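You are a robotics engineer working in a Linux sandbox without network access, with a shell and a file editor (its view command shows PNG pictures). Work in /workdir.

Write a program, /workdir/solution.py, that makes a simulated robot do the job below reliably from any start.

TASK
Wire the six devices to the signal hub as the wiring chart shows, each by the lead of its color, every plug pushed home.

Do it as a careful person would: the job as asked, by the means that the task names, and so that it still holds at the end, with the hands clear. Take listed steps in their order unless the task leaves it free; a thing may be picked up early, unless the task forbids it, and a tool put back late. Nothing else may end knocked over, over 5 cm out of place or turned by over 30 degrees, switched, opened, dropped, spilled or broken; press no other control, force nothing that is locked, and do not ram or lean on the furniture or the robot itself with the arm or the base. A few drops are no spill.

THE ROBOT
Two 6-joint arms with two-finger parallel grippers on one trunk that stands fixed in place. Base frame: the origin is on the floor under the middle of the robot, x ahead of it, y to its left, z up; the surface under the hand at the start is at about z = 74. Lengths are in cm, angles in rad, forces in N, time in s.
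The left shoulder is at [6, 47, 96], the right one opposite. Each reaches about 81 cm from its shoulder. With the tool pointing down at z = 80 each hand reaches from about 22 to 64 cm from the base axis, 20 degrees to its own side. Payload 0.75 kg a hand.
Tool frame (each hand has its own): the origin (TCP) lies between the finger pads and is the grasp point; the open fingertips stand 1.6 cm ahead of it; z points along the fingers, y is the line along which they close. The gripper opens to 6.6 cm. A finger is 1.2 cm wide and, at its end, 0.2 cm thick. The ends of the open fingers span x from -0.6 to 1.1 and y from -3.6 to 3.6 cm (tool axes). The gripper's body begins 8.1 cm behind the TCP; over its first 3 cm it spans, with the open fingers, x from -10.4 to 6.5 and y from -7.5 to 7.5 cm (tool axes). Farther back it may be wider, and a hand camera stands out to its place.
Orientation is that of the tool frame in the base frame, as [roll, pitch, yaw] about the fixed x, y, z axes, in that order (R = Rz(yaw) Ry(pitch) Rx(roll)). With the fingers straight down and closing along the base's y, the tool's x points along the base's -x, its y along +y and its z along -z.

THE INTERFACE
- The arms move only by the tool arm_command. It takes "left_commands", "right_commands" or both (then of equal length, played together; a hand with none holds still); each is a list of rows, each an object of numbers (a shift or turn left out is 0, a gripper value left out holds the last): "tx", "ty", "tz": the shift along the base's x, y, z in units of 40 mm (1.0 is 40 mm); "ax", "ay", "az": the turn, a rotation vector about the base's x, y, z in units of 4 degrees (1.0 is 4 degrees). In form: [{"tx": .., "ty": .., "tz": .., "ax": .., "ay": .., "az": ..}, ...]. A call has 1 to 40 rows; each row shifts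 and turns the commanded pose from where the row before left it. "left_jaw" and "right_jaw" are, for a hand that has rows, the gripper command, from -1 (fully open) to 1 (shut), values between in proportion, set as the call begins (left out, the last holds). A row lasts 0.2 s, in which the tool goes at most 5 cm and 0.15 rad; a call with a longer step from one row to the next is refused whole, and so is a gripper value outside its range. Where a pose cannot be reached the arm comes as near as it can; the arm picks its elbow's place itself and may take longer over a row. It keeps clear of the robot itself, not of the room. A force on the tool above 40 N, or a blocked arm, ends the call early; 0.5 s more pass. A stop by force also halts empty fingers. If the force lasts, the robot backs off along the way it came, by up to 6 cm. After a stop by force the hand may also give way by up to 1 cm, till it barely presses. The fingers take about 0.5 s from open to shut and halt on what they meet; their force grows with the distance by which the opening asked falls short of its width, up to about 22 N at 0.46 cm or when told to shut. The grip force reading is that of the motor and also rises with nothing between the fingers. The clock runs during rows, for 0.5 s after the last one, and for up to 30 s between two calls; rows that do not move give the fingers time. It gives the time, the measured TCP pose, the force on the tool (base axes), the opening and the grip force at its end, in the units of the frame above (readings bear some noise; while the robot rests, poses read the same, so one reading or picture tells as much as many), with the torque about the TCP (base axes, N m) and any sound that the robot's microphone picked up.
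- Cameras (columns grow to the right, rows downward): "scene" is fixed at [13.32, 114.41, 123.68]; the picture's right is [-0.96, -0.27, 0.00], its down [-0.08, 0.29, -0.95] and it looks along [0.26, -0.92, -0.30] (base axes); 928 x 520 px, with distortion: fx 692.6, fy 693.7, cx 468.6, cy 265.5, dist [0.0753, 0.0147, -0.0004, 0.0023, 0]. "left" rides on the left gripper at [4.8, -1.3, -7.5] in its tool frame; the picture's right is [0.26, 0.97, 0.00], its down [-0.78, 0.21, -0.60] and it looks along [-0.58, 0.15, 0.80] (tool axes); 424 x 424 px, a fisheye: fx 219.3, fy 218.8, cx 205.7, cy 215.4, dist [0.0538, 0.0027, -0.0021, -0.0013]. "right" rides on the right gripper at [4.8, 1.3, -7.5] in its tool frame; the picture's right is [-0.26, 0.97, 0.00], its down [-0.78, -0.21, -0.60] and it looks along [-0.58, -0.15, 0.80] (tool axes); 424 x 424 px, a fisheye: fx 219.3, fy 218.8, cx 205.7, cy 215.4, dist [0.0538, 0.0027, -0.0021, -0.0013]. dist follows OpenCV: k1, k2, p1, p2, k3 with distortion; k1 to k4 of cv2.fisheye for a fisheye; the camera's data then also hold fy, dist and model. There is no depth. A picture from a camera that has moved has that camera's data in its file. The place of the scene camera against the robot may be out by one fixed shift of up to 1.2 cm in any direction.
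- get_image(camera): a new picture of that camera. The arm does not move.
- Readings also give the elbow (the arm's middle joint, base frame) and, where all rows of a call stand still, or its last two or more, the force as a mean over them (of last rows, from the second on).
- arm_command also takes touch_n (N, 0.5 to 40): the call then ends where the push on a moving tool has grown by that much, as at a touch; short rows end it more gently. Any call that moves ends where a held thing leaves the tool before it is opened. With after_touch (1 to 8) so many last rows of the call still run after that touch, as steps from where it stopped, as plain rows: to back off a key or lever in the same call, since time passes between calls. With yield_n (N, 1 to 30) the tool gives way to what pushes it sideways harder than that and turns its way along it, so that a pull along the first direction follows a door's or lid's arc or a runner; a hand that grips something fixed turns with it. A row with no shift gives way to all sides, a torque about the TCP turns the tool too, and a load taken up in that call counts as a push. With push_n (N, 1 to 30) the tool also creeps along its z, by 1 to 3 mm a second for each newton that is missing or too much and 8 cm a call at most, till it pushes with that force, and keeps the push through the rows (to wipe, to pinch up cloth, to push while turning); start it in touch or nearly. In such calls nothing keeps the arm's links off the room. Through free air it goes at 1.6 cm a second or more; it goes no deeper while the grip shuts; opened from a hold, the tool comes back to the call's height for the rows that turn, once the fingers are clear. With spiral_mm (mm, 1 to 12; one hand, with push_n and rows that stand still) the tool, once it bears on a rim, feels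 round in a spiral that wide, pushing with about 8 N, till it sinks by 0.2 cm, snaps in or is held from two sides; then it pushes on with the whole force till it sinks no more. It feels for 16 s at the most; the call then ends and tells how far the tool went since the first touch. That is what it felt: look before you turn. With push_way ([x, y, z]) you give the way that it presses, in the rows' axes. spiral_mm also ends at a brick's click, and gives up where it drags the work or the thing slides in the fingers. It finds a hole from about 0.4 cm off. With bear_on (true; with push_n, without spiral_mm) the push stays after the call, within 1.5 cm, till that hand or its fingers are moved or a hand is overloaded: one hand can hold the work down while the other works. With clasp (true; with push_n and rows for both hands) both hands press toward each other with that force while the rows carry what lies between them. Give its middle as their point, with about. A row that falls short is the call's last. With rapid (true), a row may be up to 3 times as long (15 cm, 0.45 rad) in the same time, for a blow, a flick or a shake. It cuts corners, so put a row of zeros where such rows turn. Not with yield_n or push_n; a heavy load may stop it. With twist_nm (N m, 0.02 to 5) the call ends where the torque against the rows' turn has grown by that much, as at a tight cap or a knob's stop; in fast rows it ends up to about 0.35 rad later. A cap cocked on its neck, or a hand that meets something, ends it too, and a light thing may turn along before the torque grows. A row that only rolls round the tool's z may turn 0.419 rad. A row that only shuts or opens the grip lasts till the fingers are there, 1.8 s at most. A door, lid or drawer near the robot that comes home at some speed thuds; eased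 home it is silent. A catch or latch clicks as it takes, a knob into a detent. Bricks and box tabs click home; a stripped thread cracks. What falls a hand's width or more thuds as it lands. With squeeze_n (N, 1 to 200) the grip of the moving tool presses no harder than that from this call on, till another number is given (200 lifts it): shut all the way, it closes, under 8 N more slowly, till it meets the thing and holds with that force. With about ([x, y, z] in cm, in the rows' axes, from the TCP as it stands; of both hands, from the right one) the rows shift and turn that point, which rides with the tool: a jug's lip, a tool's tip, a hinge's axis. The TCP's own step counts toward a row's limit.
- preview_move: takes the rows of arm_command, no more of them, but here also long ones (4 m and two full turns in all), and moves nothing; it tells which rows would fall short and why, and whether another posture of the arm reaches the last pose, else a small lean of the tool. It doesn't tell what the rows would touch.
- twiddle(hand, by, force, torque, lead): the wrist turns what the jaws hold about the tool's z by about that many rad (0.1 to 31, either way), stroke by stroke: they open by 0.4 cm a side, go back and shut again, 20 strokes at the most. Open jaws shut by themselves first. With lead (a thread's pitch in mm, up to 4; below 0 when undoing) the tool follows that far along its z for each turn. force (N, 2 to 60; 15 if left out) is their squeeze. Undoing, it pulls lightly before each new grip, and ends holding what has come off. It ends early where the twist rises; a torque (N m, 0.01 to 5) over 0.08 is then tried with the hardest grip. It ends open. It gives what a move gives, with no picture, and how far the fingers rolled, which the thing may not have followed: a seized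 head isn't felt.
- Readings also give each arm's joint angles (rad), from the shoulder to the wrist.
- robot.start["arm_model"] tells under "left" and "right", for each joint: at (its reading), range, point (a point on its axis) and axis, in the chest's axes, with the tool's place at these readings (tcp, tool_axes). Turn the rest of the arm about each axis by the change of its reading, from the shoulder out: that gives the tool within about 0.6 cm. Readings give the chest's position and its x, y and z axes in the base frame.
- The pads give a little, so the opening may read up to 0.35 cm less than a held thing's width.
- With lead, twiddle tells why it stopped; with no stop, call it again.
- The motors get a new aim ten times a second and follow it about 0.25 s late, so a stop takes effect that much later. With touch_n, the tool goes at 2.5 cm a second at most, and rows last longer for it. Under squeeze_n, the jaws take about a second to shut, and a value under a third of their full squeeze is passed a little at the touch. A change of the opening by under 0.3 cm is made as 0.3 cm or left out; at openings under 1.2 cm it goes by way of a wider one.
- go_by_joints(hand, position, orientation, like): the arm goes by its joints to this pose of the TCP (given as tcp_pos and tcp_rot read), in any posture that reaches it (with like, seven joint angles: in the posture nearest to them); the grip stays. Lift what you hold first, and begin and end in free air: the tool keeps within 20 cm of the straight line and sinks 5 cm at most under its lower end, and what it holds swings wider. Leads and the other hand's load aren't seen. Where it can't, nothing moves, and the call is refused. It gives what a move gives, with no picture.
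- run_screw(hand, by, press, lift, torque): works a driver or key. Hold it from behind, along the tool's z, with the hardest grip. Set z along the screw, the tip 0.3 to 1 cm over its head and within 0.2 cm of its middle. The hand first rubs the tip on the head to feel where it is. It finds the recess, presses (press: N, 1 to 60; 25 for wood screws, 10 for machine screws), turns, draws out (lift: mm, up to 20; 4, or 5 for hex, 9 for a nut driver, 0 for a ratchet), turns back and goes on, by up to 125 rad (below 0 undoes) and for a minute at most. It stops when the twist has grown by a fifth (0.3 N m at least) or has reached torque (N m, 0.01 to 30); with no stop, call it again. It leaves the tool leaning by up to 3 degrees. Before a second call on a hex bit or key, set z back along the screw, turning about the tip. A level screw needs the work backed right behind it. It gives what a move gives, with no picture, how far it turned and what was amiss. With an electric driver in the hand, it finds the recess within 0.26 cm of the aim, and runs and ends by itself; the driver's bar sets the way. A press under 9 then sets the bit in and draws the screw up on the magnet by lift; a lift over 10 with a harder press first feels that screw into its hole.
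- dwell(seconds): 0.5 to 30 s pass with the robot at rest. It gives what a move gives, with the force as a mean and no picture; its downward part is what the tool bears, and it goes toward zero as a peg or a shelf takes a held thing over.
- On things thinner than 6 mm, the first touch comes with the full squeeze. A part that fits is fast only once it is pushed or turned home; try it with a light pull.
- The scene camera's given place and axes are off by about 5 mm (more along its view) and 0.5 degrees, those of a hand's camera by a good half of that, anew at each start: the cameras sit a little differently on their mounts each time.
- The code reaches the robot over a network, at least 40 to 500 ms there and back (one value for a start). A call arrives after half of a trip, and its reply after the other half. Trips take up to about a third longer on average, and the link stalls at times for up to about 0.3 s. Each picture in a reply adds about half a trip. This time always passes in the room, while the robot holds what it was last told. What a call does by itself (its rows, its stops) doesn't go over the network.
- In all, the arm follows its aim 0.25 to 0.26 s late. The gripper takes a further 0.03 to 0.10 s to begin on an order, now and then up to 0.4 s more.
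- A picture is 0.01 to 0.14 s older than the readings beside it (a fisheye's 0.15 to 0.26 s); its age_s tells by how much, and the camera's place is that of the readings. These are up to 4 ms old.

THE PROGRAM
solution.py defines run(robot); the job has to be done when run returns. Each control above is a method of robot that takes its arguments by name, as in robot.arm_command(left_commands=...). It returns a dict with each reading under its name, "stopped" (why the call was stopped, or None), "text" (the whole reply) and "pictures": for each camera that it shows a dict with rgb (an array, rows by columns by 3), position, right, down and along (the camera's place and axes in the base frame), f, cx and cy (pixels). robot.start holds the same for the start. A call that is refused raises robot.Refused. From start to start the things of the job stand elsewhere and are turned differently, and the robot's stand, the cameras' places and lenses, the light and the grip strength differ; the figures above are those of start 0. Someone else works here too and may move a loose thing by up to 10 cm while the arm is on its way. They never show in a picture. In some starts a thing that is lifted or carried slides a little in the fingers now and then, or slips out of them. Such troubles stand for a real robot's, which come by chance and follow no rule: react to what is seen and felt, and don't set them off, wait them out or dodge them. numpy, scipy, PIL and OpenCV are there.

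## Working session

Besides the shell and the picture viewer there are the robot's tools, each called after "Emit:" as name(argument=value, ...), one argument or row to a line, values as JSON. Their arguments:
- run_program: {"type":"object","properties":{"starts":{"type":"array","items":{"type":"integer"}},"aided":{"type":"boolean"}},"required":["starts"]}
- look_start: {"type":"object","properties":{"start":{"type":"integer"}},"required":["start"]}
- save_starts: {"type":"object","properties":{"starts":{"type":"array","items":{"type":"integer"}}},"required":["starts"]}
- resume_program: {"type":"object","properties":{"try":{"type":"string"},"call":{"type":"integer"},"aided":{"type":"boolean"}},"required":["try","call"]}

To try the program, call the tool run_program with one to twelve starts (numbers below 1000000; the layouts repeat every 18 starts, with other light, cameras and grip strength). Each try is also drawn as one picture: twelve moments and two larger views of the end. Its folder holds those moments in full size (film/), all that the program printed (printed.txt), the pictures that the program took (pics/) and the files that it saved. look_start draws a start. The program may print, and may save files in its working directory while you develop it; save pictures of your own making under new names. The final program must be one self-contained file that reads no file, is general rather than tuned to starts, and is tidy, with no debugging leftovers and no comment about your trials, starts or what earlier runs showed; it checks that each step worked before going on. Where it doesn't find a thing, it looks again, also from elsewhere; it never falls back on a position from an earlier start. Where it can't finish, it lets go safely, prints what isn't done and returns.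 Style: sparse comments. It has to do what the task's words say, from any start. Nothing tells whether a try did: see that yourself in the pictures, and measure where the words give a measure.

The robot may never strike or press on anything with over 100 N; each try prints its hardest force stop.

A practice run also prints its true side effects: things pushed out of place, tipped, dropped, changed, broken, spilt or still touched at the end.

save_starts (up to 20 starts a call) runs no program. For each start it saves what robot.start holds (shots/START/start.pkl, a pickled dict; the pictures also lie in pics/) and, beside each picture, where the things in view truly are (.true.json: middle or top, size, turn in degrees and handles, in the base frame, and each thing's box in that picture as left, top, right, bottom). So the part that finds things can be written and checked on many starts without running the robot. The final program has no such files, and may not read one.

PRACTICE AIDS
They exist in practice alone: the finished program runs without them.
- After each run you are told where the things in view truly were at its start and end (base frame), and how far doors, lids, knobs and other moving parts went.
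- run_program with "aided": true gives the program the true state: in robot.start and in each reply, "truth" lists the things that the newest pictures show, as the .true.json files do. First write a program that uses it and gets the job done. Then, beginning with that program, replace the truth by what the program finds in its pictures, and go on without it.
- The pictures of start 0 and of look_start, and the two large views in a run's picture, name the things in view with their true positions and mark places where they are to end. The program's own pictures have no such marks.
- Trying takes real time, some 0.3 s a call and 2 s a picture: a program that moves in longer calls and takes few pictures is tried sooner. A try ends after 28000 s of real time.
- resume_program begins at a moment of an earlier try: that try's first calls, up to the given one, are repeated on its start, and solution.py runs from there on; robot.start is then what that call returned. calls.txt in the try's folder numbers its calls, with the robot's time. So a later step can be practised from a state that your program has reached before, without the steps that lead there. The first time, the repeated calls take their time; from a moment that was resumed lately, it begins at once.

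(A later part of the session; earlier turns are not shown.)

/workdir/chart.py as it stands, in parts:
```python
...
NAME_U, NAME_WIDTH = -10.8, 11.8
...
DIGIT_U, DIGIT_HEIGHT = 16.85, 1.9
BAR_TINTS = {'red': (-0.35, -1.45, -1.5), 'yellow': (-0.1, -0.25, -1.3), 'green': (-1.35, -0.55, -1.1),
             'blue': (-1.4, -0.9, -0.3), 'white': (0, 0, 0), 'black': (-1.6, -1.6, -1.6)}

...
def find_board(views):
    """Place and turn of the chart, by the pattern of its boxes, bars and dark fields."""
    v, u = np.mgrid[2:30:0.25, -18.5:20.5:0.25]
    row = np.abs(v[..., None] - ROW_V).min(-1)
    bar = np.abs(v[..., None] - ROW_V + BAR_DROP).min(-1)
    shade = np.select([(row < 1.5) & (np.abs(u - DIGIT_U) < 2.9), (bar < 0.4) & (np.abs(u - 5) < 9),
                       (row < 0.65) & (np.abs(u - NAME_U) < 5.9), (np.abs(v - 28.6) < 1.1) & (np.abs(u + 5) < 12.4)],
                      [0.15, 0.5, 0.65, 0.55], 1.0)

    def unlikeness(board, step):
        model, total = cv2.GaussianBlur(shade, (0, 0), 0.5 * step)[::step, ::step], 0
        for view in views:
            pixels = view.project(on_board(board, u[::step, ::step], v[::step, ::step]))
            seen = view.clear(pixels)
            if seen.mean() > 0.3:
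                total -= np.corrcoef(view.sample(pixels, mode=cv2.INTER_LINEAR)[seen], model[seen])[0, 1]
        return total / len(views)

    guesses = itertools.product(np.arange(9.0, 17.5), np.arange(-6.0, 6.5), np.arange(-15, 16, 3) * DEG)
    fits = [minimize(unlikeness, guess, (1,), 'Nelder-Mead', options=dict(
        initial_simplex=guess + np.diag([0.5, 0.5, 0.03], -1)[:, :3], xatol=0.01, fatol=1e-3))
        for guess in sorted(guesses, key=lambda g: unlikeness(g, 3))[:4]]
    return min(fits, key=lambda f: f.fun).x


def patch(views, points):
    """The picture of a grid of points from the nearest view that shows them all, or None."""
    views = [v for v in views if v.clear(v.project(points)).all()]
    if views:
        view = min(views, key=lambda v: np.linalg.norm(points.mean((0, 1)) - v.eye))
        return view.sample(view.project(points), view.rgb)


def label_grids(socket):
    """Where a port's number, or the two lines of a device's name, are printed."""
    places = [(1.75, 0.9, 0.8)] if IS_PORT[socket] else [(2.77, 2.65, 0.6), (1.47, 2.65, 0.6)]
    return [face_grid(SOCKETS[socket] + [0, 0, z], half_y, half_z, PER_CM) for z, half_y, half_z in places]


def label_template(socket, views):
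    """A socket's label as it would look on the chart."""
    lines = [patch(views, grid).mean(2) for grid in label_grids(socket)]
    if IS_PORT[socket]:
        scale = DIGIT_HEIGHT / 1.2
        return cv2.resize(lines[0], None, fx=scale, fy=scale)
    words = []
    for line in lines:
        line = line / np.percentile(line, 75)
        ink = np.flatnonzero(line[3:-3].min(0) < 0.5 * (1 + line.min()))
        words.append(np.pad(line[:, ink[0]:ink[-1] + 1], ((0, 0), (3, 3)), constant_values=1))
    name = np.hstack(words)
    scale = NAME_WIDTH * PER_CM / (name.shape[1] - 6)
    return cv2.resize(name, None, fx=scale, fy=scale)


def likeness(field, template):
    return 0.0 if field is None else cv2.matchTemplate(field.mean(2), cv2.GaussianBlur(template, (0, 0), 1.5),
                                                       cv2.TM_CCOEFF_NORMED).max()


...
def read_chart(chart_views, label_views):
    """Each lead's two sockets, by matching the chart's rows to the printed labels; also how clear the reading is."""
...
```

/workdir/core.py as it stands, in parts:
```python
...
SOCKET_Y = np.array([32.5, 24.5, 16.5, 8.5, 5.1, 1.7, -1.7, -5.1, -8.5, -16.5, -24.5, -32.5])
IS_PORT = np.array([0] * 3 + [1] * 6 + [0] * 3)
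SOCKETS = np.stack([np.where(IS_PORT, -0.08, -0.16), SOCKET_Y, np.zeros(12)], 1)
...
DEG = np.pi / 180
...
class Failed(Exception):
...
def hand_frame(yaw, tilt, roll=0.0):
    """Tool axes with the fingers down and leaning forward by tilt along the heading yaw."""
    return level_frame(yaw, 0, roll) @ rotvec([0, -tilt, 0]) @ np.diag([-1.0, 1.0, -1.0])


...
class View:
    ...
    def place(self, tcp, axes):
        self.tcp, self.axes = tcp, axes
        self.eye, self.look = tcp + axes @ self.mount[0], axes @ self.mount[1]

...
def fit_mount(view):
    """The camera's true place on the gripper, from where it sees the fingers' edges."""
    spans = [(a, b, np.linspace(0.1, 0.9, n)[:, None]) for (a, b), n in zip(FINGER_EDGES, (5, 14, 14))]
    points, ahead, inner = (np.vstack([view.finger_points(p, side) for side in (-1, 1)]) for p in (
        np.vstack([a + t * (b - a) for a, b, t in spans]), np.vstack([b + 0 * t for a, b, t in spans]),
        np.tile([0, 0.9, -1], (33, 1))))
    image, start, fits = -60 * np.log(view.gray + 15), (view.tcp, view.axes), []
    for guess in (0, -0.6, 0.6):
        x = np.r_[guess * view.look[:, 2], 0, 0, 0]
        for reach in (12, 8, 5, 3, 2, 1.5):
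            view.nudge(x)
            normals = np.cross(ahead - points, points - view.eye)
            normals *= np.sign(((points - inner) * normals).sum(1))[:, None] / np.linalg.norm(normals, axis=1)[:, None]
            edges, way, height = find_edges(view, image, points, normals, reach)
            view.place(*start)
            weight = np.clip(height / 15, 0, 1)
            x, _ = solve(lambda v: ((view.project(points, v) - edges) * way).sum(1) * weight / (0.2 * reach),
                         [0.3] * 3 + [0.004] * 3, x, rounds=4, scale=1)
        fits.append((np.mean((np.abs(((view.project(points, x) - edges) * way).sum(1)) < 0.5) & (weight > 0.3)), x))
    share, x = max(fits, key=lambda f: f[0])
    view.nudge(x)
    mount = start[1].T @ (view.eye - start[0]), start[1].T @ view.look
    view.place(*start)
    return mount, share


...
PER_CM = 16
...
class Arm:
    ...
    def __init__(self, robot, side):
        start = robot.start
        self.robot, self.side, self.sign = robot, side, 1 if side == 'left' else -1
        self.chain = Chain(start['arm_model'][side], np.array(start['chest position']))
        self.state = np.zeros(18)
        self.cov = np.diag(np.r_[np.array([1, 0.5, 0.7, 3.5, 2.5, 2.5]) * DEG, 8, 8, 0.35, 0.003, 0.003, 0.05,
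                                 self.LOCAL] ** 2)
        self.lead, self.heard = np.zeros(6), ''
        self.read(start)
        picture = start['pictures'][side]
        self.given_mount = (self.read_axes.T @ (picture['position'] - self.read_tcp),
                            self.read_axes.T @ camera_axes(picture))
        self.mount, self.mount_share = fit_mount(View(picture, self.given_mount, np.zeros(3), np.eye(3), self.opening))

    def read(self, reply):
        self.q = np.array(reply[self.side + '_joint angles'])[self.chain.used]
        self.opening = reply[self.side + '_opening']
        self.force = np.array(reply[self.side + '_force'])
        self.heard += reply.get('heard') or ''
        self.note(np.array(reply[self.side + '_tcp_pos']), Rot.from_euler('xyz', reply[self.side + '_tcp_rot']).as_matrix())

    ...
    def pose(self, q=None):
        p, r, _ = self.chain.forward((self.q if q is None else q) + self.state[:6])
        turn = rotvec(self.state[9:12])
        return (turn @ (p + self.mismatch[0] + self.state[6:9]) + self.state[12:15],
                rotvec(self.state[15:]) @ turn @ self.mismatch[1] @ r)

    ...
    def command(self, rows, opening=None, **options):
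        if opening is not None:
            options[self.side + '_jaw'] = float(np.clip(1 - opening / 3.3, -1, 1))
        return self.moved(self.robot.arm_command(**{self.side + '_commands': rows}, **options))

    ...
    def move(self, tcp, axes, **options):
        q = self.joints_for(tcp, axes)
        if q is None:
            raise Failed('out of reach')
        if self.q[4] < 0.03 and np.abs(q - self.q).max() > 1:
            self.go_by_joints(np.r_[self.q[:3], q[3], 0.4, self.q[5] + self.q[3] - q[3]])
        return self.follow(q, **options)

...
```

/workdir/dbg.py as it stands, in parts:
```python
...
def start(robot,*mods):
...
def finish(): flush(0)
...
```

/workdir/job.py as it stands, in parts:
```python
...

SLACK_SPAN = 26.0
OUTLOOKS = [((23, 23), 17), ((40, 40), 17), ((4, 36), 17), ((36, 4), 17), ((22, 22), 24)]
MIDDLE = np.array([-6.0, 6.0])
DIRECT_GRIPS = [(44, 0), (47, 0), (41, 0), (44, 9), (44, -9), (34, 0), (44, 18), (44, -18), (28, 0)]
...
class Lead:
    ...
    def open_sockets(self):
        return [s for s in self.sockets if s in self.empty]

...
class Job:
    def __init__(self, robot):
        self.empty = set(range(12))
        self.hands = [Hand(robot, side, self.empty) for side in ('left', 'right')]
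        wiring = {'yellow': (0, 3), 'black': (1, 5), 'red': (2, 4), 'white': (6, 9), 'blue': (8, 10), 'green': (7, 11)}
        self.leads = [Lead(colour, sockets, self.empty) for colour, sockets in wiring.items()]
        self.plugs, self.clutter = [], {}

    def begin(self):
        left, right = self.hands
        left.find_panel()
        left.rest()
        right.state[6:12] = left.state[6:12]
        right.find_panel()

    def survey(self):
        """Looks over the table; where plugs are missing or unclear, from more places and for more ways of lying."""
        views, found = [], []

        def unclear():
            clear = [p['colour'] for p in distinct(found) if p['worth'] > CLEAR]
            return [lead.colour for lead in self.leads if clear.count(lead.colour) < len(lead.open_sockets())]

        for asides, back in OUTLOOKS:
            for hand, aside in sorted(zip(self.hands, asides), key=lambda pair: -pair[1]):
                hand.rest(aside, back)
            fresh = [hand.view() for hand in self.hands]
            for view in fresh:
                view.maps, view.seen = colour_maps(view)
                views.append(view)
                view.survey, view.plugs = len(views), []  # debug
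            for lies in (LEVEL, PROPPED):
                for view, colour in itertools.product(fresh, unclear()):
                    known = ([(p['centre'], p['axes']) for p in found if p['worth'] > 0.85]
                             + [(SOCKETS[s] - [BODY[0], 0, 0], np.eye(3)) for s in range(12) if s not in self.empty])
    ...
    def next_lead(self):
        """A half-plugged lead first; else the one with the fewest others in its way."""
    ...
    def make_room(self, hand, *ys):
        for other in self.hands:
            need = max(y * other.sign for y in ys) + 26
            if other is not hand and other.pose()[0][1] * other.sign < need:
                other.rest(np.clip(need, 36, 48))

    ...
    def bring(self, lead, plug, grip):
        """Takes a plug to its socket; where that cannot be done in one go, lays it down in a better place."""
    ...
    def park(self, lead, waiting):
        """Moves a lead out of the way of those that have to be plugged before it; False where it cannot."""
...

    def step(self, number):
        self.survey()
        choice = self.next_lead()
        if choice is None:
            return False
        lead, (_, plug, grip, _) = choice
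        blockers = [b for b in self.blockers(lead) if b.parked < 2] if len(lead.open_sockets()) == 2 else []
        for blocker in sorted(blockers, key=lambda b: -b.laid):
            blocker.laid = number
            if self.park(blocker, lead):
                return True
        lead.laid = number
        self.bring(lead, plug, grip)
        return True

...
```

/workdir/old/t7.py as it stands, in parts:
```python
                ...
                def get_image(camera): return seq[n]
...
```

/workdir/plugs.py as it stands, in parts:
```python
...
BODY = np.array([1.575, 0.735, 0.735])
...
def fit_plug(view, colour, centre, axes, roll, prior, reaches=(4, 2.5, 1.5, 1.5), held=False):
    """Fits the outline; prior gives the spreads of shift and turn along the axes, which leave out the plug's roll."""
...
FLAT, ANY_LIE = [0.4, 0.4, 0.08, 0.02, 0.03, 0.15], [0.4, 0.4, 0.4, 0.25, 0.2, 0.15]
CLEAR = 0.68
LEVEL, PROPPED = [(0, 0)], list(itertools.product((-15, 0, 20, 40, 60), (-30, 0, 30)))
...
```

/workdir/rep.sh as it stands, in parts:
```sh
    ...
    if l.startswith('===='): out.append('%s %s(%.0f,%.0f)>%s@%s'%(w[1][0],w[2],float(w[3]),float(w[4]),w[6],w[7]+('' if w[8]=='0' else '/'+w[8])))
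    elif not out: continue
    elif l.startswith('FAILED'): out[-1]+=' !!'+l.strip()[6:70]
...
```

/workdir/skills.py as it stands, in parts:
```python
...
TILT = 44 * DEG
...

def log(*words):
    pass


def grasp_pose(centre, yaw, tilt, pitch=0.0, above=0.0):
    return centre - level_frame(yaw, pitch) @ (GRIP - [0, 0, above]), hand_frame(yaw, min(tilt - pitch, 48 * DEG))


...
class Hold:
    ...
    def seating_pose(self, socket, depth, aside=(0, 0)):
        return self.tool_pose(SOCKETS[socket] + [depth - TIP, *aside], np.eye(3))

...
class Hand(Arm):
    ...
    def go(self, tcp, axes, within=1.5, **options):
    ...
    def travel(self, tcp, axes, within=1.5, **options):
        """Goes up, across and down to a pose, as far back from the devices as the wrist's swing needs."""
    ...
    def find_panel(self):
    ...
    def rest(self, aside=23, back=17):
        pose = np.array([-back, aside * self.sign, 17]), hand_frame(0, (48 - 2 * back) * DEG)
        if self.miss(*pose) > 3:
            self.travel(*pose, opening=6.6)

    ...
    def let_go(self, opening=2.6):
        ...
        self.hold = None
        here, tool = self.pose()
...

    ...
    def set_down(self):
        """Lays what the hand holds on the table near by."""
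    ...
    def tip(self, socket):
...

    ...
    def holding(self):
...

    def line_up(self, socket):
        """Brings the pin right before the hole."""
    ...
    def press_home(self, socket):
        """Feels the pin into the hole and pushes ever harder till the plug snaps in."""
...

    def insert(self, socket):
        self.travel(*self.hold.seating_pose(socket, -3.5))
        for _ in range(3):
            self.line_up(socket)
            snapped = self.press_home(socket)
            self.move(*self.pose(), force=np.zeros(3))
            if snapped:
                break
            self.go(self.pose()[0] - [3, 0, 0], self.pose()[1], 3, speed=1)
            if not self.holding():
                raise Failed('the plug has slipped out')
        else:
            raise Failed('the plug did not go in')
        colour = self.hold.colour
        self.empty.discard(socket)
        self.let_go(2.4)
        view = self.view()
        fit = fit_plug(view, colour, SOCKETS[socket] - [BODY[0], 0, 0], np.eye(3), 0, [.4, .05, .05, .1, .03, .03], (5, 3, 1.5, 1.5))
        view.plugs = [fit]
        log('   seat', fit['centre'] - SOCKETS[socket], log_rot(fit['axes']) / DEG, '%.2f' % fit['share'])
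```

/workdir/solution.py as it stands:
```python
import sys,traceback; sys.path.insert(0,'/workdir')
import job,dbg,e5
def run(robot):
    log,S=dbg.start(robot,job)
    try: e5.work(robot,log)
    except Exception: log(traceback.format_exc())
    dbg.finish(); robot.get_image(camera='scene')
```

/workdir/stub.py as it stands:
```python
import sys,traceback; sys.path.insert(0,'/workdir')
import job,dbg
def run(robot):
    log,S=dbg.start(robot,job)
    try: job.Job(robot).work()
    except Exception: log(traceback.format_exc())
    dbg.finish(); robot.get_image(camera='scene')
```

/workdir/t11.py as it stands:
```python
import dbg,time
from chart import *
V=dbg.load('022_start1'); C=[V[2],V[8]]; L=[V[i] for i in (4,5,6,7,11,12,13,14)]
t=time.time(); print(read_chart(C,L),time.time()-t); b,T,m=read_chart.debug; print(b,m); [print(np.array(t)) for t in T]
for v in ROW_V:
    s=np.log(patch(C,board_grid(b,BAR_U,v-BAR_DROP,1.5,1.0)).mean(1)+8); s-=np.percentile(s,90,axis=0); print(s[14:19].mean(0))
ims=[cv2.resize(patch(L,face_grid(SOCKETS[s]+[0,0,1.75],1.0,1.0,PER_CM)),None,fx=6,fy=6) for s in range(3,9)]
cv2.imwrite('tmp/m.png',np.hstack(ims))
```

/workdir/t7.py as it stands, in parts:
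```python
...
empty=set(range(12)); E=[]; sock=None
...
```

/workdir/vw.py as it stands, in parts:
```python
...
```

```bash
cd /workdir && cat e4.py t8.py; ls runs; grep -h -E "push|spiral" runs/018_start6/log.txt | head -60; tail -30 runs/021*/log.txt
```

```text
from job import *
import job,pickle
def resume(robot,n):
    robot.start=pickle.load(open(f'/workdir/shots/{n}/start.pkl','rb')); J=Job(robot)
    r=robot.dwell(seconds=0.5)
    for h in J.hands: h.read(r)
    return J
def work(robot,log):
    J=resume(robot,3); L,R=J.hands
    J.empty.clear()
    for h,st in ((L,STATE[0]),(R,STATE[1])):
        h.state[:6]=np.array(st[0])*DEG; h.state[6:12]=st[1]; h.cov[:12,:12]*=0.004
        import dbg; o=dbg.load('018_start3')[-2 if h is L else -1]; v=h.look()
        h.learn(v,np.r_[o.tcp-v.tcp,log_rot(o.axes@v.axes.T)],np.diag([.03]*3+[.002]*3)**2)
        h.view()
    def truth(tag):
        r=robot.get_image(camera='scene'); T=r['truth']; T=T['things'] if isinstance(T,dict) else T
        log('T',tag,[(t['name'][:3],t['centre'][0]) for t in sorted(T,key=lambda t:-t['centre'][1]) if 'plug' in t['name']])
    def views():
      for h in J.hands:
        for y,z,tilt in ((27,6,20),(13,6,20),(3,6,20),(10,10,5),(25,10,5)):
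            h.travel([-9 if tilt>10 else -10,y*h.sign,z],hand_frame(0,tilt*DEG)); h.view()
        h.rest(36)
    truth('first'); R.rest(36)
    for h,s,c,forces in ((L,0,'yellow',(14,20,26)),(L,2,'red',(20,26)),(L,5,'black',(20,26)),(R,10,'blue',(20,26,-18,20,-26,20,26))):
        for f in forces:
            centre=SOCKETS[s]-[BODY[0],0,0]
            h.travel(*grasp_pose(centre,0,TILT,0,3),opening=2.5); h.view(); h.go(*grasp_pose(centre,0,TILT),0.3,speed=1)
            h.command([{}]*3,opening=0); h.heard=''; p=h.pose()
            h.move(*p,force=np.array([f,0,0.])); log('push',f,h.opening,h.pose()[0]-p[0],h.force,h.heard)
            h.move(*h.pose(),force=np.zeros(3)); h.let_go(2.4); truth('free')
        if s==5: h.rest(36)
import re
STATE=[[list(map(float,x.split())) for x in re.findall(r'\[(.*?)\]',l)] for l in open('/workdir/runs/018_start3/log.txt') if l.startswith('panel')]
import dbg,sys,time
from plugs import *
from vw import *
from sv import drawfit
V=dbg.load('020_start3'); W={'yellow': (0, 3), 'black': (1, 5), 'red': (2, 4), 'white': (6, 9), 'blue': (8, 10), 'green': (7, 11)}
C={s:c for c,ss in W.items() for s in ss}; ims=[]; R={s:[] for s in range(12)}
for i in range(2,12):
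    v=V[i]; v.plugs=[]
    for s in range(12):
        home=np.array([-BODY[0],SOCKET_Y[s],0])
        if abs(home[1]-v.eye[1])>13 or not v.clear(v.project(home)): continue
        F=[fit_plug(v,C[s],home-[out,0,0],np.eye(3),roll*DEG,[.3,.05,.05,.2,.03,.03],(3,2,1.5,1.5)) for roll in (-30,0,30) for out in (0,.4)]
        f=max(F,key=lambda f:f['share']); v.plugs.append(f); R[s].append('#%d %.2f/%.2f'%(i,home[0]-f['centre'][0],f['share']))
    ims.append(show(v,f'#{i}',(82,150,362,310),2,drawfit(v)))
for s,t in zip(R,[.17,.12,.1,0,0,.3,0,'?',0,0,.12,'?']): print(s,C[s],t,R[s])
save(ims[:9],3)
002_start1
003_start0
004_start0
004_start1
005_start0
005_start15
005_start2
005_start4
005_start5
005_start9
006_start2
006_start4
007_start0
007_start2
007_start4
007_start5
008_start0
008_start2
008_start4
009_start0
009_start2
009_start4
009_start5
010_start0
010_start13
010_start14
010_start7
011_start0
012_start0
012_start14
012_start3
012_start7
013_start0
013_start14
013_start3
013_start7
014_start0
014_start14
015_start0
015_start14
015_start3
015_start7
016_start0
017_start0
018_start10
018_start3
018_start6
018_start8
019_start3
020_start3
021_start3
022_start1
   push 0 [-0.    0.07  0.13] [-5. -6.  2.]  
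   push 2 [ 0.15  0.03 -0.05] [-9. -8.  3.]  
   spiral [ 1.02  0.02 -0.1 ] [-0.  2.  0.] 87.5  it sank and bears again, or is held fro snap
   push 0 [-0.01  0.04  0.04] [-5. -2.  3.]  
   push 2 [ 0.34  0.05 -0.04] [-8. -1.  3.]  
   push 8 [ 0.77  0.03 -0.09] [-18.  -2.   8.]  
   push 14 [ 1.04  0.06 -0.05] [-14.  -1.   1.]  snap
   push 0 [ 0.   -0.   -0.05] [-10. -10.   6.]  
   push 2 [ 0.06  0.01 -0.05] [-10.  -8.   8.]  
   spiral [ 0.51 -0.02 -0.01] [-2. -2.  1.] 212.1  it sank and bears again, or is held fro 
   push 8 [ 0.57  0.02 -0.02] [-11.  -3.  10.]  
   push 14 [ 0.98 -0.   -0.06] [-18. -12.   6.]  snap
   push 0 [-0.16  0.04 -0.11] [-11.  -5.   8.]  
   push 2 [-0.13  0.05 -0.11] [-18. -10.  10.]  
   spiral [ 0.64  0.03 -0.05] [0. 0. 2.] 256.8  it sank and bears again, or is held fro snap
   push 0 [ 0.04 -0.05 -0.01] [-6. -2.  4.]  
   push 2 [ 0.24  0.03 -0.05] [-9. -3.  2.]  
   spiral [ 0.99  0.   -0.07] [ 0. -1.  0.] 349.7  it sank and bears again, or is held fro snap
   push 0 [ 0.15  0.02 -0.05] [-7. -7.  3.]  
   push 2 [ 0.29  0.01 -0.05] [-6. -4.  2.]  
   push 8 [ 0.63  0.04 -0.04] [-17. -12.   5.]  
   push 14 [ 0.7   0.05 -0.06] [-22. -12.   6.]  
   spiral [ 1.01 -0.02 -0.05] [-0. -1.  0.] 389.0  it sank and bears again, or is held fro snap
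   push 0 [-0.12 -0.02 -0.01] [-9. 11.  5.]  
   push 2 [ 0.01 -0.07 -0.01] [-16.  17.   8.]  
   spiral [ 0.79 -0.01  0.03] [-4.  8. -0.] 427.1 it sank and bears again, or is held from snap
   push 0 [-0.09 -0.11 -0.05] [-6.  6.  3.]  
   push 2 [ 0.09 -0.19 -0.03] [-15.  10.   8.]  
   spiral [ 0.94 -0.07 -0.04] [ 0. -1. -1.] 472.0 it sank and bears again, or is held from snap
   push 0 [-0.17  0.26 -0.1 ] [ -8. -10.   3.]  
   push 2 [-0.17  0.27 -0.11] [-13. -11.   6.]  
   spiral [-0.12  1.25 -0.37] [-3. -4.  1.] 539.3  the arm was blocked; the commanded pose 
   push 0 [-0.49  0.15 -0.12] [-14. -14.   6.]  
   push 2 [-0.47  0.18 -0.14] [-17. -13.   9.]  
   spiral [0.44 0.06 0.03] [-2. -5.  2.] 559.0  it sank and bears again, or is held fro snap
   push 0 [-0.1  -0.05 -0.02] [-3.  4.  1.]  
   push 2 [ 0.16 -0.04  0.01] [-10.   5.   6.]  
   spiral [ 0.71 -0.04  0.02] [-1.  1.  1.] 601.1 it sank and bears again, or is held from 
   push 8 [ 0.75 -0.04  0.02] [-6. -1.  3.]  snap
   push 0 [-0.01 -0.17  0.07] [-8. 10.  3.]  
   push 2 [ 0.01 -0.18 -0.03] [-13.  12.   6.]  
   spiral [ 0.88 -0.03 -0.03] [ 1. -0.  1.] 659.2 it sank and bears again, or is held from snap
   push 0 [-0.   -0.08  0.07] [-7.  3.  3.]  
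   push 2 [ 0.22 -0.05  0.07] [-12.   5.   4.]  
   spiral [ 0.85 -0.07  0.07] [-1.  1.  0.] 694.1 it sank and bears again, or is held from snap
   go right [ -2.29 -24.5    1.3 ] miss 0.19 [-1.95  0.37  2.4 ] [-1.  1.  2.]  
push -18 1.39 [-0.15  0.06 -0.06] [11.5  2.6  3. ] 
   go right [ -3.65 -24.51   5.14] miss 0.24 [-1.66  0.35  2.1 ] [ 7.  3. -5.]  
T free [('yel', 50.4), ('bla', 50.3), ('red', 50.4), ('yel', 50.4), ('red', 50.4), ('bla', 50.4), ('whi', 50.4), ('blu', 50.4), ('whi', 50.4), ('blu', 50.2)]
   go right [ -2.29 -24.5    4.3 ] miss 0.24 [-1.76  0.35  2.18] [-7. -2.  3.]  
   see [] 19 True [-0.02  0.01 -0.06 -0.01  0.05  0.07] 0.6 #12
   go right [ -2.29 -24.5    1.3 ] miss 0.35 [-1.97  0.38  2.41] [-3. -3.  4.]  
   go right [ -2.29 -24.5    1.3 ] miss 0.17 [-1.97  0.38  2.41] [-5. -2.  3.]  
push 20 1.38 [ 0.12 -0.11  0.08] [-13.9  -2.4  -2.8] 
   go right [ -3.08 -24.61   5.46] miss 0.33 [-1.74  0.37  2.18] [ 6.  3. -6.]  
T free [('yel', 50.4), ('bla', 50.3), ('red', 50.4), ('yel', 50.4), ('red', 50.4), ('bla', 50.4), ('whi', 50.4), ('blu', 50.4), ('whi', 50.4), ('blu', 50.4)]
   go right [ -2.29 -24.5    4.3 ] miss 0.27 [-1.77  0.35  2.2 ] [-6. -3.  2.]  
   see [] 20 True [-0.    0.05 -0.01 -0.    0.01  0.06] 0.5 #13
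   go right [ -2.29 -24.5    1.3 ] miss 0.26 [-1.95  0.37  2.39] [-6. -3.  5.]  
push -26 1.38 [-0.1   0.1  -0.15] [13.2 -0.3  6.1] 
   go right [ -3.52 -24.51   5.25] miss 0.19 [-1.71  0.34  2.13] [ 6.  5. -4.]  
T free [('yel', 50.4), ('bla', 50.3), ('red', 50.4), ('yel', 50.4), ('red', 50.4), ('bla', 50.4), ('whi', 50.4), ('blu', 50.4), ('whi', 50.4), ('blu', 50.3)]
   go right [ -2.29 -24.5    4.3 ] miss 0.24 [-1.75  0.35  2.17] [-5. -3.  5.]  
   see [] 19 True [-0.03  0.02 -0.05  0.02  0.05  0.08] 0.7 #14
   go right [ -2.29 -24.5    1.3 ] miss 0.36 [-1.94  0.38  2.4 ] [-2. -3.  5.]  
   go right [ -2.29 -24.5    1.3 ] miss 0.17 [-1.96  0.37  2.41] [-0.  2.  4.]  
push 20 1.38 [ 0.03 -0.06  0.05] [-11.5   0.6  -2.1] 
   go right [ -3.37 -24.56   5.29] miss 0.22 [-1.72  0.37  2.17] [ 6.  3. -4.]  
T free [('yel', 50.4), ('bla', 50.3), ('red', 50.4), ('yel', 50.4), ('red', 50.4), ('bla', 50.4), ('whi', 50.4), ('blu', 50.4), ('whi', 50.4), ('blu', 50.3)]
   go right [ -2.29 -24.5    4.3 ] miss 0.26 [-1.75  0.35  2.18] [-6. -4.  2.]  
   see [] 20 True [-0.03  0.01 -0.01  0.01  0.04  0.01] 0.4 #15
   go right [ -2.29 -24.5    1.3 ] miss 0.18 [-1.95  0.37  2.4 ] [-4. -2.  4.]  
push 26 1.39 [ 0.1  -0.07  0.11] [-27.9  -5.5   3.3] 
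   go right [ -3.21 -24.4    5.57] miss 0.21 [-1.72  0.38  2.16] [ 6.  3. -6.]  
T free [('yel', 50.4), ('bla', 50.3), ('red', 50.4), ('yel', 50.4), ('red', 50.4), ('bla', 50.4), ('whi', 50.4), ('blu', 50.4), ('whi', 50.4), ('blu', 50.4)]
```

```bash
cd /workdir && mkdir -p old/v16 && cp core.py plugs.py chart.py skills.py job.py old/v16/ && python3 - <<'E'
import re
def sub(f,a,b):
    s=open(f).read(); assert s.count(a)==1,(f,a,s.count(a)); open(f,'w').write(s.replace(a,b))
# chart
sub('chart.py',"""BAR_TINTS = {'red': (-0.35, -1.45, -1.5), 'yellow': (-0.1, -0.25, -1.3), 'green': (-1.35, -0.55, -1.1),
             'blue': (-1.4, -0.9, -0.3), 'white': (0, 0, 0), 'black': (-1.6, -1.6, -1.6)}""",
"""BAR_TINTS = {'red': (-0.35, -1.3, -1.35), 'yellow': (-0.1, -0.2, -1.15), 'green': (-1.25, -0.6, -1.1),
             'blue': (-1.3, -0.9, -0.3), 'white': (0, 0, 0), 'black': (-1.5, -1.5, -1.5)}""")
sub('chart.py',"""    lines = [patch(views, grid).mean(2) for grid in label_grids(socket)]
    if IS_PORT[socket]:""","""    lines = [patch(views, grid) for grid in label_grids(socket)]
    if any(line is None for line in lines):
        return None
    lines = [line.mean(2) for line in lines]
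    if IS_PORT[socket]:""")
sub('chart.py',"""    scale = NAME_WIDTH * PER_CM / (name.shape[1] - 6)
""","""    scale = min(NAME_WIDTH * PER_CM / (name.shape[1] - 6), 2.2)
""")
sub('chart.py',"""        ink = np.flatnonzero(line[3:-3].min(0) < 0.5 * (1 + line.min()))""","""        ink = np.flatnonzero(line[3:-3].min(0) <= 0.5 * (1 + line[3:-3].min()))""")
sub('chart.py',"""    return 0.0 if field is None else cv2.matchTemplate(field.mean(2), cv2.GaussianBlur(template, (0, 0), 1.5),
                                                       cv2.TM_CCOEFF_NORMED).max()
""","""    if field is None or template is None:
        return 0.0
    strokes = [a - cv2.GaussianBlur(a, (0, 0), 4) for a in (field.mean(2), cv2.GaussianBlur(template, (0, 0), 1.5))]
    return cv2.matchTemplate(*strokes, cv2.TM_CCOEFF_NORMED).max()
""")
sub('chart.py',"np.arange(9.0, 17.5), np.arange(-6.0, 6.5), np.arange(-15, 16, 3) * DEG","np.arange(7.0, 21), np.arange(-14.0, 15), np.arange(-16, 17, 4) * DEG")
# skills
sub('skills.py','from plugs import *','from chart import *')
s=open('skills.py').read()
i=s.index('    def insert(self, socket):')
s=s[:i]+'''    def bottom_out(self):
        """A plug snaps in a little short of home: pushes it the rest of the way; False where the push was cut short."""
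        tcp, axes = self.pose()
        for force in (18, 26):
            reply = self.move(tcp + [0.15, 0, 0], axes, speed=0.4, force=np.array([force, 0, 0.0]))
            log('   firm', force, self.pose()[0] - tcp, self.force.round(), (reply['stopped'] or '')[:60])
            if reply['stopped'] or self.force[0] < -25:
                break
        return not reply['stopped']

    def relax(self):
        self.move(*self.pose(), force=np.zeros(3))

    def insert(self, socket):
        self.travel(*self.hold.seating_pose(socket, -3.5))
        for _ in range(3):
            self.line_up(socket)
            seated = self.press_home(socket) and (self.bottom_out() or self.tip(socket)[0] > 0.5)
            self.relax()
            if seated:
                self.empty.discard(socket)
                log('   seat')
                return self.let_go(2.4)
            self.go(self.pose()[0] - [3, 0, 0], self.pose()[1], 3, speed=1)
            if not self.holding():
                raise Failed('the plug has slipped out')
        raise Failed('the plug did not go in')

    def sees_home(self, socket, colour):
        """Whether a plug of this colour is plainly seen to sit fully in the socket."""
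        self.travel([-9, max(SOCKET_Y[socket] * self.sign, 3) * self.sign, 6], hand_frame(0, 20 * DEG), opening=6.6)
        view, home = self.view(), SOCKETS[socket] - [BODY[0], 0, 0]
        fit = max((fit_plug(view, colour, home - [out, 0, 0], np.eye(3), roll * DEG, SEATED, (3, 2, 1.5, 1.5))
                   for roll in (-30, 0, 30) for out in (0, 0.4)), key=lambda f: f['share'])
        view.plugs = [fit]  # debug
        log('CHECK', socket, colour, '%.2f/%.2f' % (home[0] - fit['centre'][0], fit['share']), round(fit['roll'] / DEG))
        return view.fix['sound'] and fit['share'] > 0.7 and home[0] - fit['centre'][0] < 0.15

    def press_again(self, socket):
        """Grips the plug in a socket and pushes it home; False where there is none."""
        home = SOCKETS[socket] - [BODY[0], 0, 0]
        self.travel(*grasp_pose(home, 0, TILT, above=3), opening=2.5)
        self.view()
        self.go(*grasp_pose(home, 0, TILT), 0.3, speed=1)
        self.command([{}] * 3, opening=0)
        seated = self.opening > 1.1 and self.bottom_out()
        log('AGAIN', socket, self.opening, seated)
        self.relax()
        self.let_go(2.4)
        return seated
'''
open('skills.py','w').write(s)
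sub('plugs.py',"CLEAR = 0.68","SEATED = [0.3, 0.05, 0.05, 0.2, 0.03, 0.03]\nCLEAR = 0.68")
# job
sub('job.py',"""        wiring = {'yellow': (0, 3), 'black': (1, 5), 'red': (2, 4), 'white': (6, 9), 'blue': (8, 10), 'green': (7, 11)}
        self.leads = [Lead(colour, sockets, self.empty) for colour, sockets in wiring.items()]
        self.plugs, self.clutter = [], {}
""","""        self.leads, self.plugs, self.clutter, self.unseen, self.steps = [], [], {}, None, 0
""")
sub('job.py',"""        right.find_panel()
""","""        right.find_panel()

    def read_wiring(self):
        \"\"\"Looks at the chart and at the sockets' labels; where the reading is not clear, again from elsewhere.\"\"\"
        labels = []
        for (x, y, z, tilt, yaw), (back, up, lean) in zip(CHART_LOOKS, LABEL_LOOKS):
            charts = []
            for hand in self.hands[::-1]:
                self.make_room(hand, 4 * hand.sign)
                hand.travel([x, y * hand.sign, z], hand_frame(yaw * hand.sign * DEG, tilt * DEG))
                charts.append(hand.view())
                for aside in (4, *SOCKET_Y[2::-1]):
                    hand.travel([back, aside * hand.sign, up], hand_frame(0, lean * DEG))
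                    labels.append(hand.view())
            wiring, margin = read_chart(charts, labels)
            log('CHART', wiring, read_chart.debug[0], np.array(read_chart.debug[2]))
            if margin > 0.1:
                self.leads = [Lead(colour, sockets, self.empty) for colour, sockets in wiring.items()]
                return
        raise Failed('the wiring chart could not be read')
""")
sub('job.py',"MIDDLE = ","""CHART_LOOKS = [(-4, 8, 22, 30, 0), (-6, 8, 24, 45, -10), (-3, 12, 20, 35, -10), (-3, 4, 23, 30, 0)]
LABEL_LOOKS = [(-10, 4, 25), (-9, 3, 28), (-8, 3, 22), (-8, 2, 28)]
MIDDLE = """)
s=open('job.py').read()
i=s.index('    def step(self, number):')
s=s[:i]+'''    def step(self):
        """Moves one plug on; False where none is left that can be taken."""
        self.survey()
        choice = self.next_lead()
        if choice is None:
            return False
        lead, (_, plug, grip, _) = choice
        blockers = [b for b in self.blockers(lead) if b.parked < 2] if len(lead.open_sockets()) == 2 else []
        for blocker in sorted(blockers, key=lambda b: -b.laid):
            blocker.laid = self.steps
            if self.park(blocker, lead):
                return True
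        lead.laid = self.steps
        self.bring(lead, plug, grip)
        return True

    def inspect(self):
        """Checks every plug that was put in, pushes the doubtful ones again, and notes the sockets found empty."""
        for hand, sockets in zip(self.hands, (range(6), range(11, 5, -1))):
            for socket in (s for s in sockets if s not in self.empty):
                colour = next(lead.colour for lead in self.leads if socket in lead.sockets)
                self.make_room(hand, SOCKET_Y[socket])
                if not (hand.sees_home(socket, colour) or hand.press_again(socket)):
                    self.empty.add(socket)

    def free_hands(self):
        for hand in self.hands:
            try:
                if hand.opening < 6:
                    hand.set_down()
            except Failed:
                hand.command([{}] * 3, opening=3.5)
                hand.hold = None

    def wire(self):
        """Plugs and checks in turn till a check finds all in place."""
        idle = 0
        while self.steps < MOST_STEPS and idle < 3:
            self.steps += 1
            try:
                if self.empty and self.step():
                    continue
                self.inspect()
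                if not self.empty:
                    return
                idle += 1
            except Failed as reason:
                log('FAILED2', reason)
                self.free_hands()
        raise Failed('the plugs could not all be put in and checked')

    def withdraw(self):
        self.free_hands()
        for hand in sorted(self.hands, key=lambda h: -h.pose()[0][1] * h.sign):
            try:
                hand.rest(30)
            except Failed as reason:
                print(f'The {hand.side} hand could not be drawn back: {reason}')


def run(robot):
    job = Job(robot)
    try:
        job.begin()
        job.read_wiring()
        job.wire()
    except Failed as reason:
        print('Not finished:', reason)
        for lead in job.leads:
            if lead.open_sockets():
                print(f'The {lead.colour} lead has {len(lead.open_sockets())} of its plugs not put in.')
    finally:
        job.withdraw()
        log('END', job.empty)
'''
s=s.replace("SLACK_SPAN = 26.0\n","SLACK_SPAN = 26.0\nMOST_STEPS = 45\n")
open('job.py','w').write(s)
open('stub.py','w').write('''import sys,traceback; sys.path.insert(0,'/workdir')
import job,dbg
def run(robot):
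    log,S=dbg.start(robot,job)
    try: job.run(robot)
    except Exception: log(traceback.format_exc())
    dbg.finish(); robot.get_image(camera='scene')
''')
E
python3 t11.py; sed -i "s/elif w\[:1\]==\['seat'\]: .*/elif w[:1]==['seat']: out[-1]+=' ok'\n    elif w[:1]==['CHECK']: out.append('%s:%s'%(w[1],w[3]))\n    elif w[:1]==['AGAIN']: out[-1]+=' again '+w[3]\n    elif w[:1]==['firm'] and len(w)>8: out[-1]+=' FIRMSTOP'/; s/    elif not out: continue/    elif l.startswith('CHART'): out.append('chart'+('' if all(k in l for k in (\"'yellow': (0, 3)\",\"'black': (1, 5)\",\"'red': (2, 4)\",\"'white': (9, 6)\",\"'blue': (10, 8)\",\"'green': (11, 7)\")) else ' WRONG')+' '+' '.join(w[-3:]))\n    elif not out: continue/" rep.sh; cat rep.sh
```

```text
({'yellow': (0, 3), 'black': (1, 5), 'red': (2, 4), 'white': (9, 6), 'blue': (10, 8), 'green': (11, 7)}, 0.28418105840682983) 4.206876516342163
[12.74 -0.3  -0.13] [0.5833047943510417, 0.5449430465698242, 0.28418105840682983]
[[0.31 0.92 0.28 0.2  0.33 0.14]
 [0.33 0.15 0.39 0.27 0.08 0.92]
 [0.88 0.35 0.33 0.25 0.17 0.29]
 [0.15 0.31 0.17 0.2  0.99 0.07]
 [0.24 0.2  0.44 0.97 0.2  0.26]
 [0.32 0.31 0.93 0.44 0.18 0.36]]
[[0.91 0.24 0.21 0.24 0.29 0.32]
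 [0.2  0.88 0.47 0.37 0.33 0.39]
 [0.24 0.47 0.91 0.25 0.32 0.28]
 [0.22 0.36 0.31 0.88 0.31 0.24]
 [0.29 0.25 0.26 0.24 0.84 0.22]
 [0.22 0.3  0.29 0.3  0.24 0.86]]
[[0.93 0.48 0.53 0.47 0.41 0.49]
 [0.56 0.72 0.93 0.22 0.63 0.7 ]
 [0.48 0.93 0.7  0.18 0.37 0.42]
 [0.44 0.46 0.46 0.94 0.32 0.39]
 [0.55 0.46 0.75 0.39 0.8  0.95]
 [0.47 0.44 0.69 0.34 0.94 0.81]]
[-0.06 -0.19 -1.08]
[-1.44 -1.46 -1.46]
[-0.33 -1.21 -1.27]
[-0.01  0.    0.01]
[-1.29 -0.89 -0.33]
[-1.2  -0.62 -1.06]
#!/bin/bash
# rep.sh RUN : one line per action
for d in runs/$1_start*; do echo "--- $d"; python3 - $d <<'P'
import sys,re
out=[]
for l in open(sys.argv[1]+'/log.txt'):
    w=l.replace('[',' ').replace(']',' ').split()
    if l.startswith('===='): out.append('%s %s(%.0f,%.0f)>%s@%s'%(w[1][0],w[2],float(w[3]),float(w[4]),w[6],w[7]+('' if w[8]=='0' else '/'+w[8])))
    elif l.startswith('CHART'): out.append('chart'+('' if all(k in l for k in ("'yellow': (0, 3)","'black': (1, 5)","'red': (2, 4)","'white': (9, 6)","'blue': (10, 8)","'green': (11, 7)")) else ' WRONG')+' '+' '.join(w[-3:]))
    elif not out: continue
    elif l.startswith('FAILED'): out[-1]+=' !!'+l.strip()[6:70]
    elif w[:1]==['hoist']: out[-1]+=' ^'+w[3]
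    elif w[:1]==['spiral']: out[-1]+=' sp'+('*' if 'snap' in l else '')
    elif w[:1]==['push'] and 'snap' in l: out[-1]+=' p'+w[1]+'*'
    elif w[:1]==['seat']: out[-1]+=' ok'
    elif w[:1]==['CHECK']: out.append('%s:%s'%(w[1],w[3]))
    elif w[:1]==['AGAIN']: out[-1]+=' again '+w[3]
    elif w[:1]==['firm'] and len(w)>8: out[-1]+=' FIRMSTOP'
    elif w[:2]==['lay','spot']: out[-1]+=' lay'+re.sub(r'\s+','',re.search(r'\[(.*?)\]',l).group(0))
    elif l.startswith(('END','Traceback')) or re.match(r'\S*(Error|Failed|Refused)',l): out.append(l.strip()[:150])
print('; '.join(out))
P
done[ WARN:0@4.563] global loadsave.cpp:1063 imwrite_ Unsupported depth image for selected encoder is fallbacked to CV_8U.
```

```bash
cd /workdir && cat > build.py <<'E'
import re,ast,sys
HEAD='''"""Wires six devices to a signal hub as the wiring chart shows.

The hand cameras find the socket row, which then serves as the frame for all poses and corrects the arms' readings.
The chart is read by matching its rows to the printed labels. Lead by lead, each plug is found, gripped, lined up,
felt into its socket and pushed home; at the end every socket is looked at again.
"""
import itertools

import cv2
import numpy as np
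from scipy import ndimage
from scipy.optimize import linear_sum_assignment, minimize
from scipy.spatial.transform import Rotation as Rot

'''
parts=[]
for f in ('core','plugs','chart','skills','job'):
    s=open(f+'.py').read()
    s=s.replace('def log(*words):\n    pass\n\n\n','')
    L=[l for l in s.split('\n') if not re.match(r'(from \S+ import|import )',l) and not l.lstrip().startswith('log(') and not l.endswith('# debug')]
    parts.append('\n'.join(L).strip('\n'))
s=HEAD+'\n\n\n'.join(parts)+'\n'
s=s.replace('self.mount, self.mount_share = fit_mount','self.mount = fit_mount').replace('return mount, share','return mount').replace('share, x = max(fits, key=lambda f: f[0])','_, x = max(fits, key=lambda f: f[0])')
tree=ast.parse(s); L=s.split('\n')
for n in ast.walk(tree):
    if isinstance(n,ast.ExceptHandler) and n.name and not any(isinstance(m,ast.Name) and m.id==n.name for m in ast.walk(n)):
        L[n.lineno-1]=L[n.lineno-1].replace(' as '+n.name,'')
s='\n'.join(L); ast.parse(s)
open(sys.argv[1] if len(sys.argv)>1 else 'solution.py','w').write(s)
print(len(L),'lines; long:',[i+1 for i,l in enumerate(L) if len(l)>130], 'log' if re.search(r'(?<![._\w])log\(',s) else '')
E
python3 build.py tmp/final.py; python3 -m pyflakes tmp/final.py 2>&1 | head; cp stub.py solution.py
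```

```text
1555 lines; long: [1028, 1412, 1480] 
python3.13: No module named pyflakes
```

Emit:
run_program(
  starts=[11,12,16,17],
)

```text
start 11: the program ran to its end; ended at 1054 s after 666 calls; force stops 0; side effects: none; picture: runs/023_start11/film.png
truly, at the start (base frame, cm): yellow lead middle [34.7, -9.9, 74.3]; yellow plug middle [46.8, -6.5, 74.7], turned -91.0 degrees; yellow plug middle [46.6, -14.5, 74.7], turned -92.0 degrees; black lead middle [36.2, -19.7, 74.3]; black plug middle [49.0, -18.6, 74.7], turned -105.0 degrees; black plug middle [46.9, -26.3, 74.7], turned -105.0 degrees; red lead middle [36.9, 14.6, 74.3]; red plug middle [49.1, 18.3, 74.7], turned -91.0 degrees; red plug middle [48.9, 10.3, 74.7], turned -91.0 degrees; white lead middle [27.3, 0.4, 74.3]; white plug middle [39.5, 3.7, 74.7], turned -93.0 degrees; white plug middle [39.1, -4.3, 74.7], turned -93.0 degrees; blue lead middle [28.2, 36.8, 74.3]; blue plug middle [40.6, 33.9, 74.7], turned -122.0 degrees; blue plug middle [36.4, 27.1, 74.7], turned -122.0 degrees; green lead middle [26.5, -36.4, 74.3]
truly, at the end (base frame, cm): yellow lead middle [40.0, 16.5, 76.3]; yellow plug middle [50.4, 28.5, 78.5], turned -89.0 degrees; yellow plug middle [50.4, 4.5, 78.5], turned -90.0 degrees; black lead middle [39.7, 8.9, 76.3]; black plug middle [50.4, 20.5, 78.4], turned -89.0 degrees; black plug middle [50.4, -2.3, 78.4], turned -91.0 degrees; red lead middle [38.8, 7.0, 75.9]; red plug middle [50.4, 12.5, 78.5], turned -90.0 degrees; red plug middle [50.4, 1.1, 78.5], turned -90.0 degrees; white lead middle [39.0, -13.5, 76.0]; white plug middle [50.4, -5.7, 78.5], turned -90.0 degrees; white plug middle [50.4, -20.5, 78.5], turned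 -90.0 degrees; blue lead middle [39.1, -20.3, 75.9]; blue plug middle [50.4, -12.5, 78.5], turned -90.0 degrees; blue plug middle [50.4, -28.5, 78.5], turned -90.0 degrees; green lead middle [40.6, -22.7, 76.6]

start 12: the program ran to its end; ended at 946 s after 579 calls; force stops 0; side effects: none; picture: runs/023_start12/film.png
truly, at the start (base frame, cm): yellow lead middle [27.3, -6.5, 74.3]; yellow plug middle [40.0, -5.9, 74.7], turned -106.0 degrees; yellow plug middle [37.8, -13.6, 74.8], turned -106.0 degrees; black lead middle [33.1, -16.0, 74.3]; black plug middle [44.7, -10.9, 74.7], turned -85.0 degrees; black plug middle [45.5, -18.9, 74.7], turned -85.0 degrees; red lead middle [29.1, 14.0, 74.4]; red plug middle [40.9, 18.1, 74.7], turned -90.0 degrees; red plug middle [41.5, 10.1, 74.7], turned -92.0 degrees; white lead middle [36.4, 4.4, 74.3]; white plug middle [49.1, 5.6, 74.7], turned -104.0 degrees; blue lead middle [35.3, 22.7, 74.3]; blue plug middle [42.7, 33.1, 74.7], turned -54.0 degrees; blue plug middle [47.4, 26.6, 74.7], turned -54.0 degrees; green lead middle [30.8, -34.0, 74.3]; green plug middle [43.0, -30.6, 74.7], turned -93.0 degrees
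truly, at the end (base frame, cm): yellow lead middle [40.0, 16.6, 76.3]; yellow plug middle [50.4, 28.5, 78.5], turned -90.0 degrees; yellow plug middle [50.4, 4.5, 78.5], turned -91.0 degrees; black lead middle [39.7, 8.8, 76.4]; black plug middle [50.4, 20.5, 78.5], turned -90.0 degrees; black plug middle [50.4, -2.3, 78.5], turned -91.0 degrees; red lead middle [38.8, 7.0, 76.0]; red plug middle [50.4, 12.5, 78.5], turned -90.0 degrees; red plug middle [50.4, 1.1, 78.5], turned -90.0 degrees; white lead middle [39.0, -13.4, 76.0]; white plug middle [50.4, -5.7, 78.5], turned -89.0 degrees; white plug middle [50.4, -20.5, 78.5], turned -90.0 degrees; blue lead middle [39.1, -20.1, 76.1]; blue plug middle [50.4, -12.5, 78.5], turned -90.0 degrees; blue plug middle [50.4, -28.5, 78.5], turned -91.0 degrees; green lead middle [40.7, -22.9, 76.3]

start 16: the program ran to its end; ended at 1096 s after 632 calls; force stops 0; side effects: none; picture: runs/023_start16/film.png
truly, at the start (base frame, cm): yellow lead middle [32.7, -5.9, 74.3]; yellow plug middle [45.4, -5.8, 74.7], turned -108.0 degrees; yellow plug middle [42.9, -13.4, 74.7], turned -108.0 degrees; black lead middle [30.4, -23.4, 74.3]; black plug middle [42.5, -19.6, 74.7], turned -91.0 degrees; black plug middle [42.4, -27.6, 74.7], turned -91.0 degrees; red lead middle [35.2, 4.3, 74.4]; red plug middle [46.6, 9.9, 74.7], turned -82.0 degrees; red plug middle [47.7, 2.0, 74.7], turned -82.0 degrees; white lead middle [37.0, 8.8, 74.3]; white plug middle [48.6, 13.9, 74.7], turned -85.0 degrees; white plug middle [49.3, 6.0, 74.7], turned -85.0 degrees; blue lead middle [35.1, 21.3, 74.3]; blue plug middle [45.7, 28.3, 74.7], turned -75.0 degrees; blue plug middle [47.7, 20.6, 74.7],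 turned -75.0 degrees; green lead middle [40.0, -44.9, 74.3]
truly, at the end (base frame, cm): yellow lead middle [40.0, 16.5, 76.1]; yellow plug middle [50.4, 28.5, 78.5], turned -90.0 degrees; yellow plug middle [50.4, 4.5, 78.5], turned -90.0 degrees; black lead middle [39.7, 9.0, 76.5]; black plug middle [50.4, 20.5, 78.5], turned -90.0 degrees; black plug middle [50.4, -2.3, 78.5], turned -89.0 degrees; red lead middle [38.7, 6.6, 76.0]; red plug middle [50.4, 12.5, 78.5], turned -89.0 degrees; red plug middle [50.4, 1.1, 78.5], turned -90.0 degrees; white lead middle [38.9, -13.4, 76.0]; white plug middle [50.4, -5.7, 78.4], turned -90.0 degrees; white plug middle [50.4, -20.5, 78.5], turned -90.0 degrees; blue lead middle [39.1, -20.5, 75.9]; blue plug middle [50.4, -12.5, 78.5], turned -90.0 degrees; blue plug middle [50.4, -28.5, 78.5], turned -90.0 degrees; green lead middle [40.6, -22.7, 76.6]

start 17: the program ran to its end; ended at 126 s after 94 calls; force stops 0; side effects: none; picture: runs/023_start17/film.png
truly, at the start (base frame, cm): yellow lead middle [32.2, -17.3, 74.5]; yellow plug middle [40.1, -7.5, 74.7], turned -61.0 degrees; yellow plug middle [44.7, -14.4, 74.7], turned -58.0 degrees; black lead middle [29.9, -19.3, 74.4]; black plug middle [42.9, -19.6, 74.8], turned -108.0 degrees; black plug middle [39.7, -27.1, 74.8], turned -108.0 degrees; red lead middle [33.4, 5.2, 74.3]; red plug middle [45.3, 9.6, 74.7], turned -89.0 degrees; red plug middle [45.5, 1.6, 74.7], turned -89.0 degrees; white lead middle [27.6, 2.7, 74.4]; white plug middle [39.7, 6.5, 74.7], turned -92.0 degrees; white plug middle [39.7, -1.5, 74.7], turned -91.0 degrees; blue lead middle [30.4, 24.2, 74.3]; blue plug middle [37.9, 34.4, 74.7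], turned -55.0 degrees; blue plug middle [42.5, 27.9, 74.7], turned -55.0 degrees; green lead middle [36.4, -34.3, 74.3]
truly, at the end (base frame, cm): yellow lead middle [32.2, -17.3, 74.5]; yellow plug middle [40.1, -7.5, 74.7], turned -61.0 degrees; yellow plug middle [44.7, -14.4, 74.7], turned -58.0 degrees; black lead middle [29.9, -19.3, 74.4]; black plug middle [42.9, -19.6, 74.8], turned -108.0 degrees; black plug middle [39.7, -27.1, 74.8], turned -108.0 degrees; red lead middle [33.4, 5.2, 74.3]; red plug middle [45.3, 9.6, 74.7], turned -89.0 degrees; red plug middle [45.5, 1.6, 74.7], turned -89.0 degrees; white lead middle [27.6, 2.7, 74.4]; white plug middle [39.7, 6.5, 74.7], turned -92.0 degrees; white plug middle [39.7, -1.5, 74.7], turned -91.0 degrees; blue lead middle [30.4, 24.2, 74.3]; blue plug middle [37.9, 34.4, 74.7], turned -55.0 degrees; blue plug middle [42.5, 27.9, 74.7], turned -55.0 degrees; green lead middle [36.4, -34.3, 74.3]
Not finished: out of reach
```

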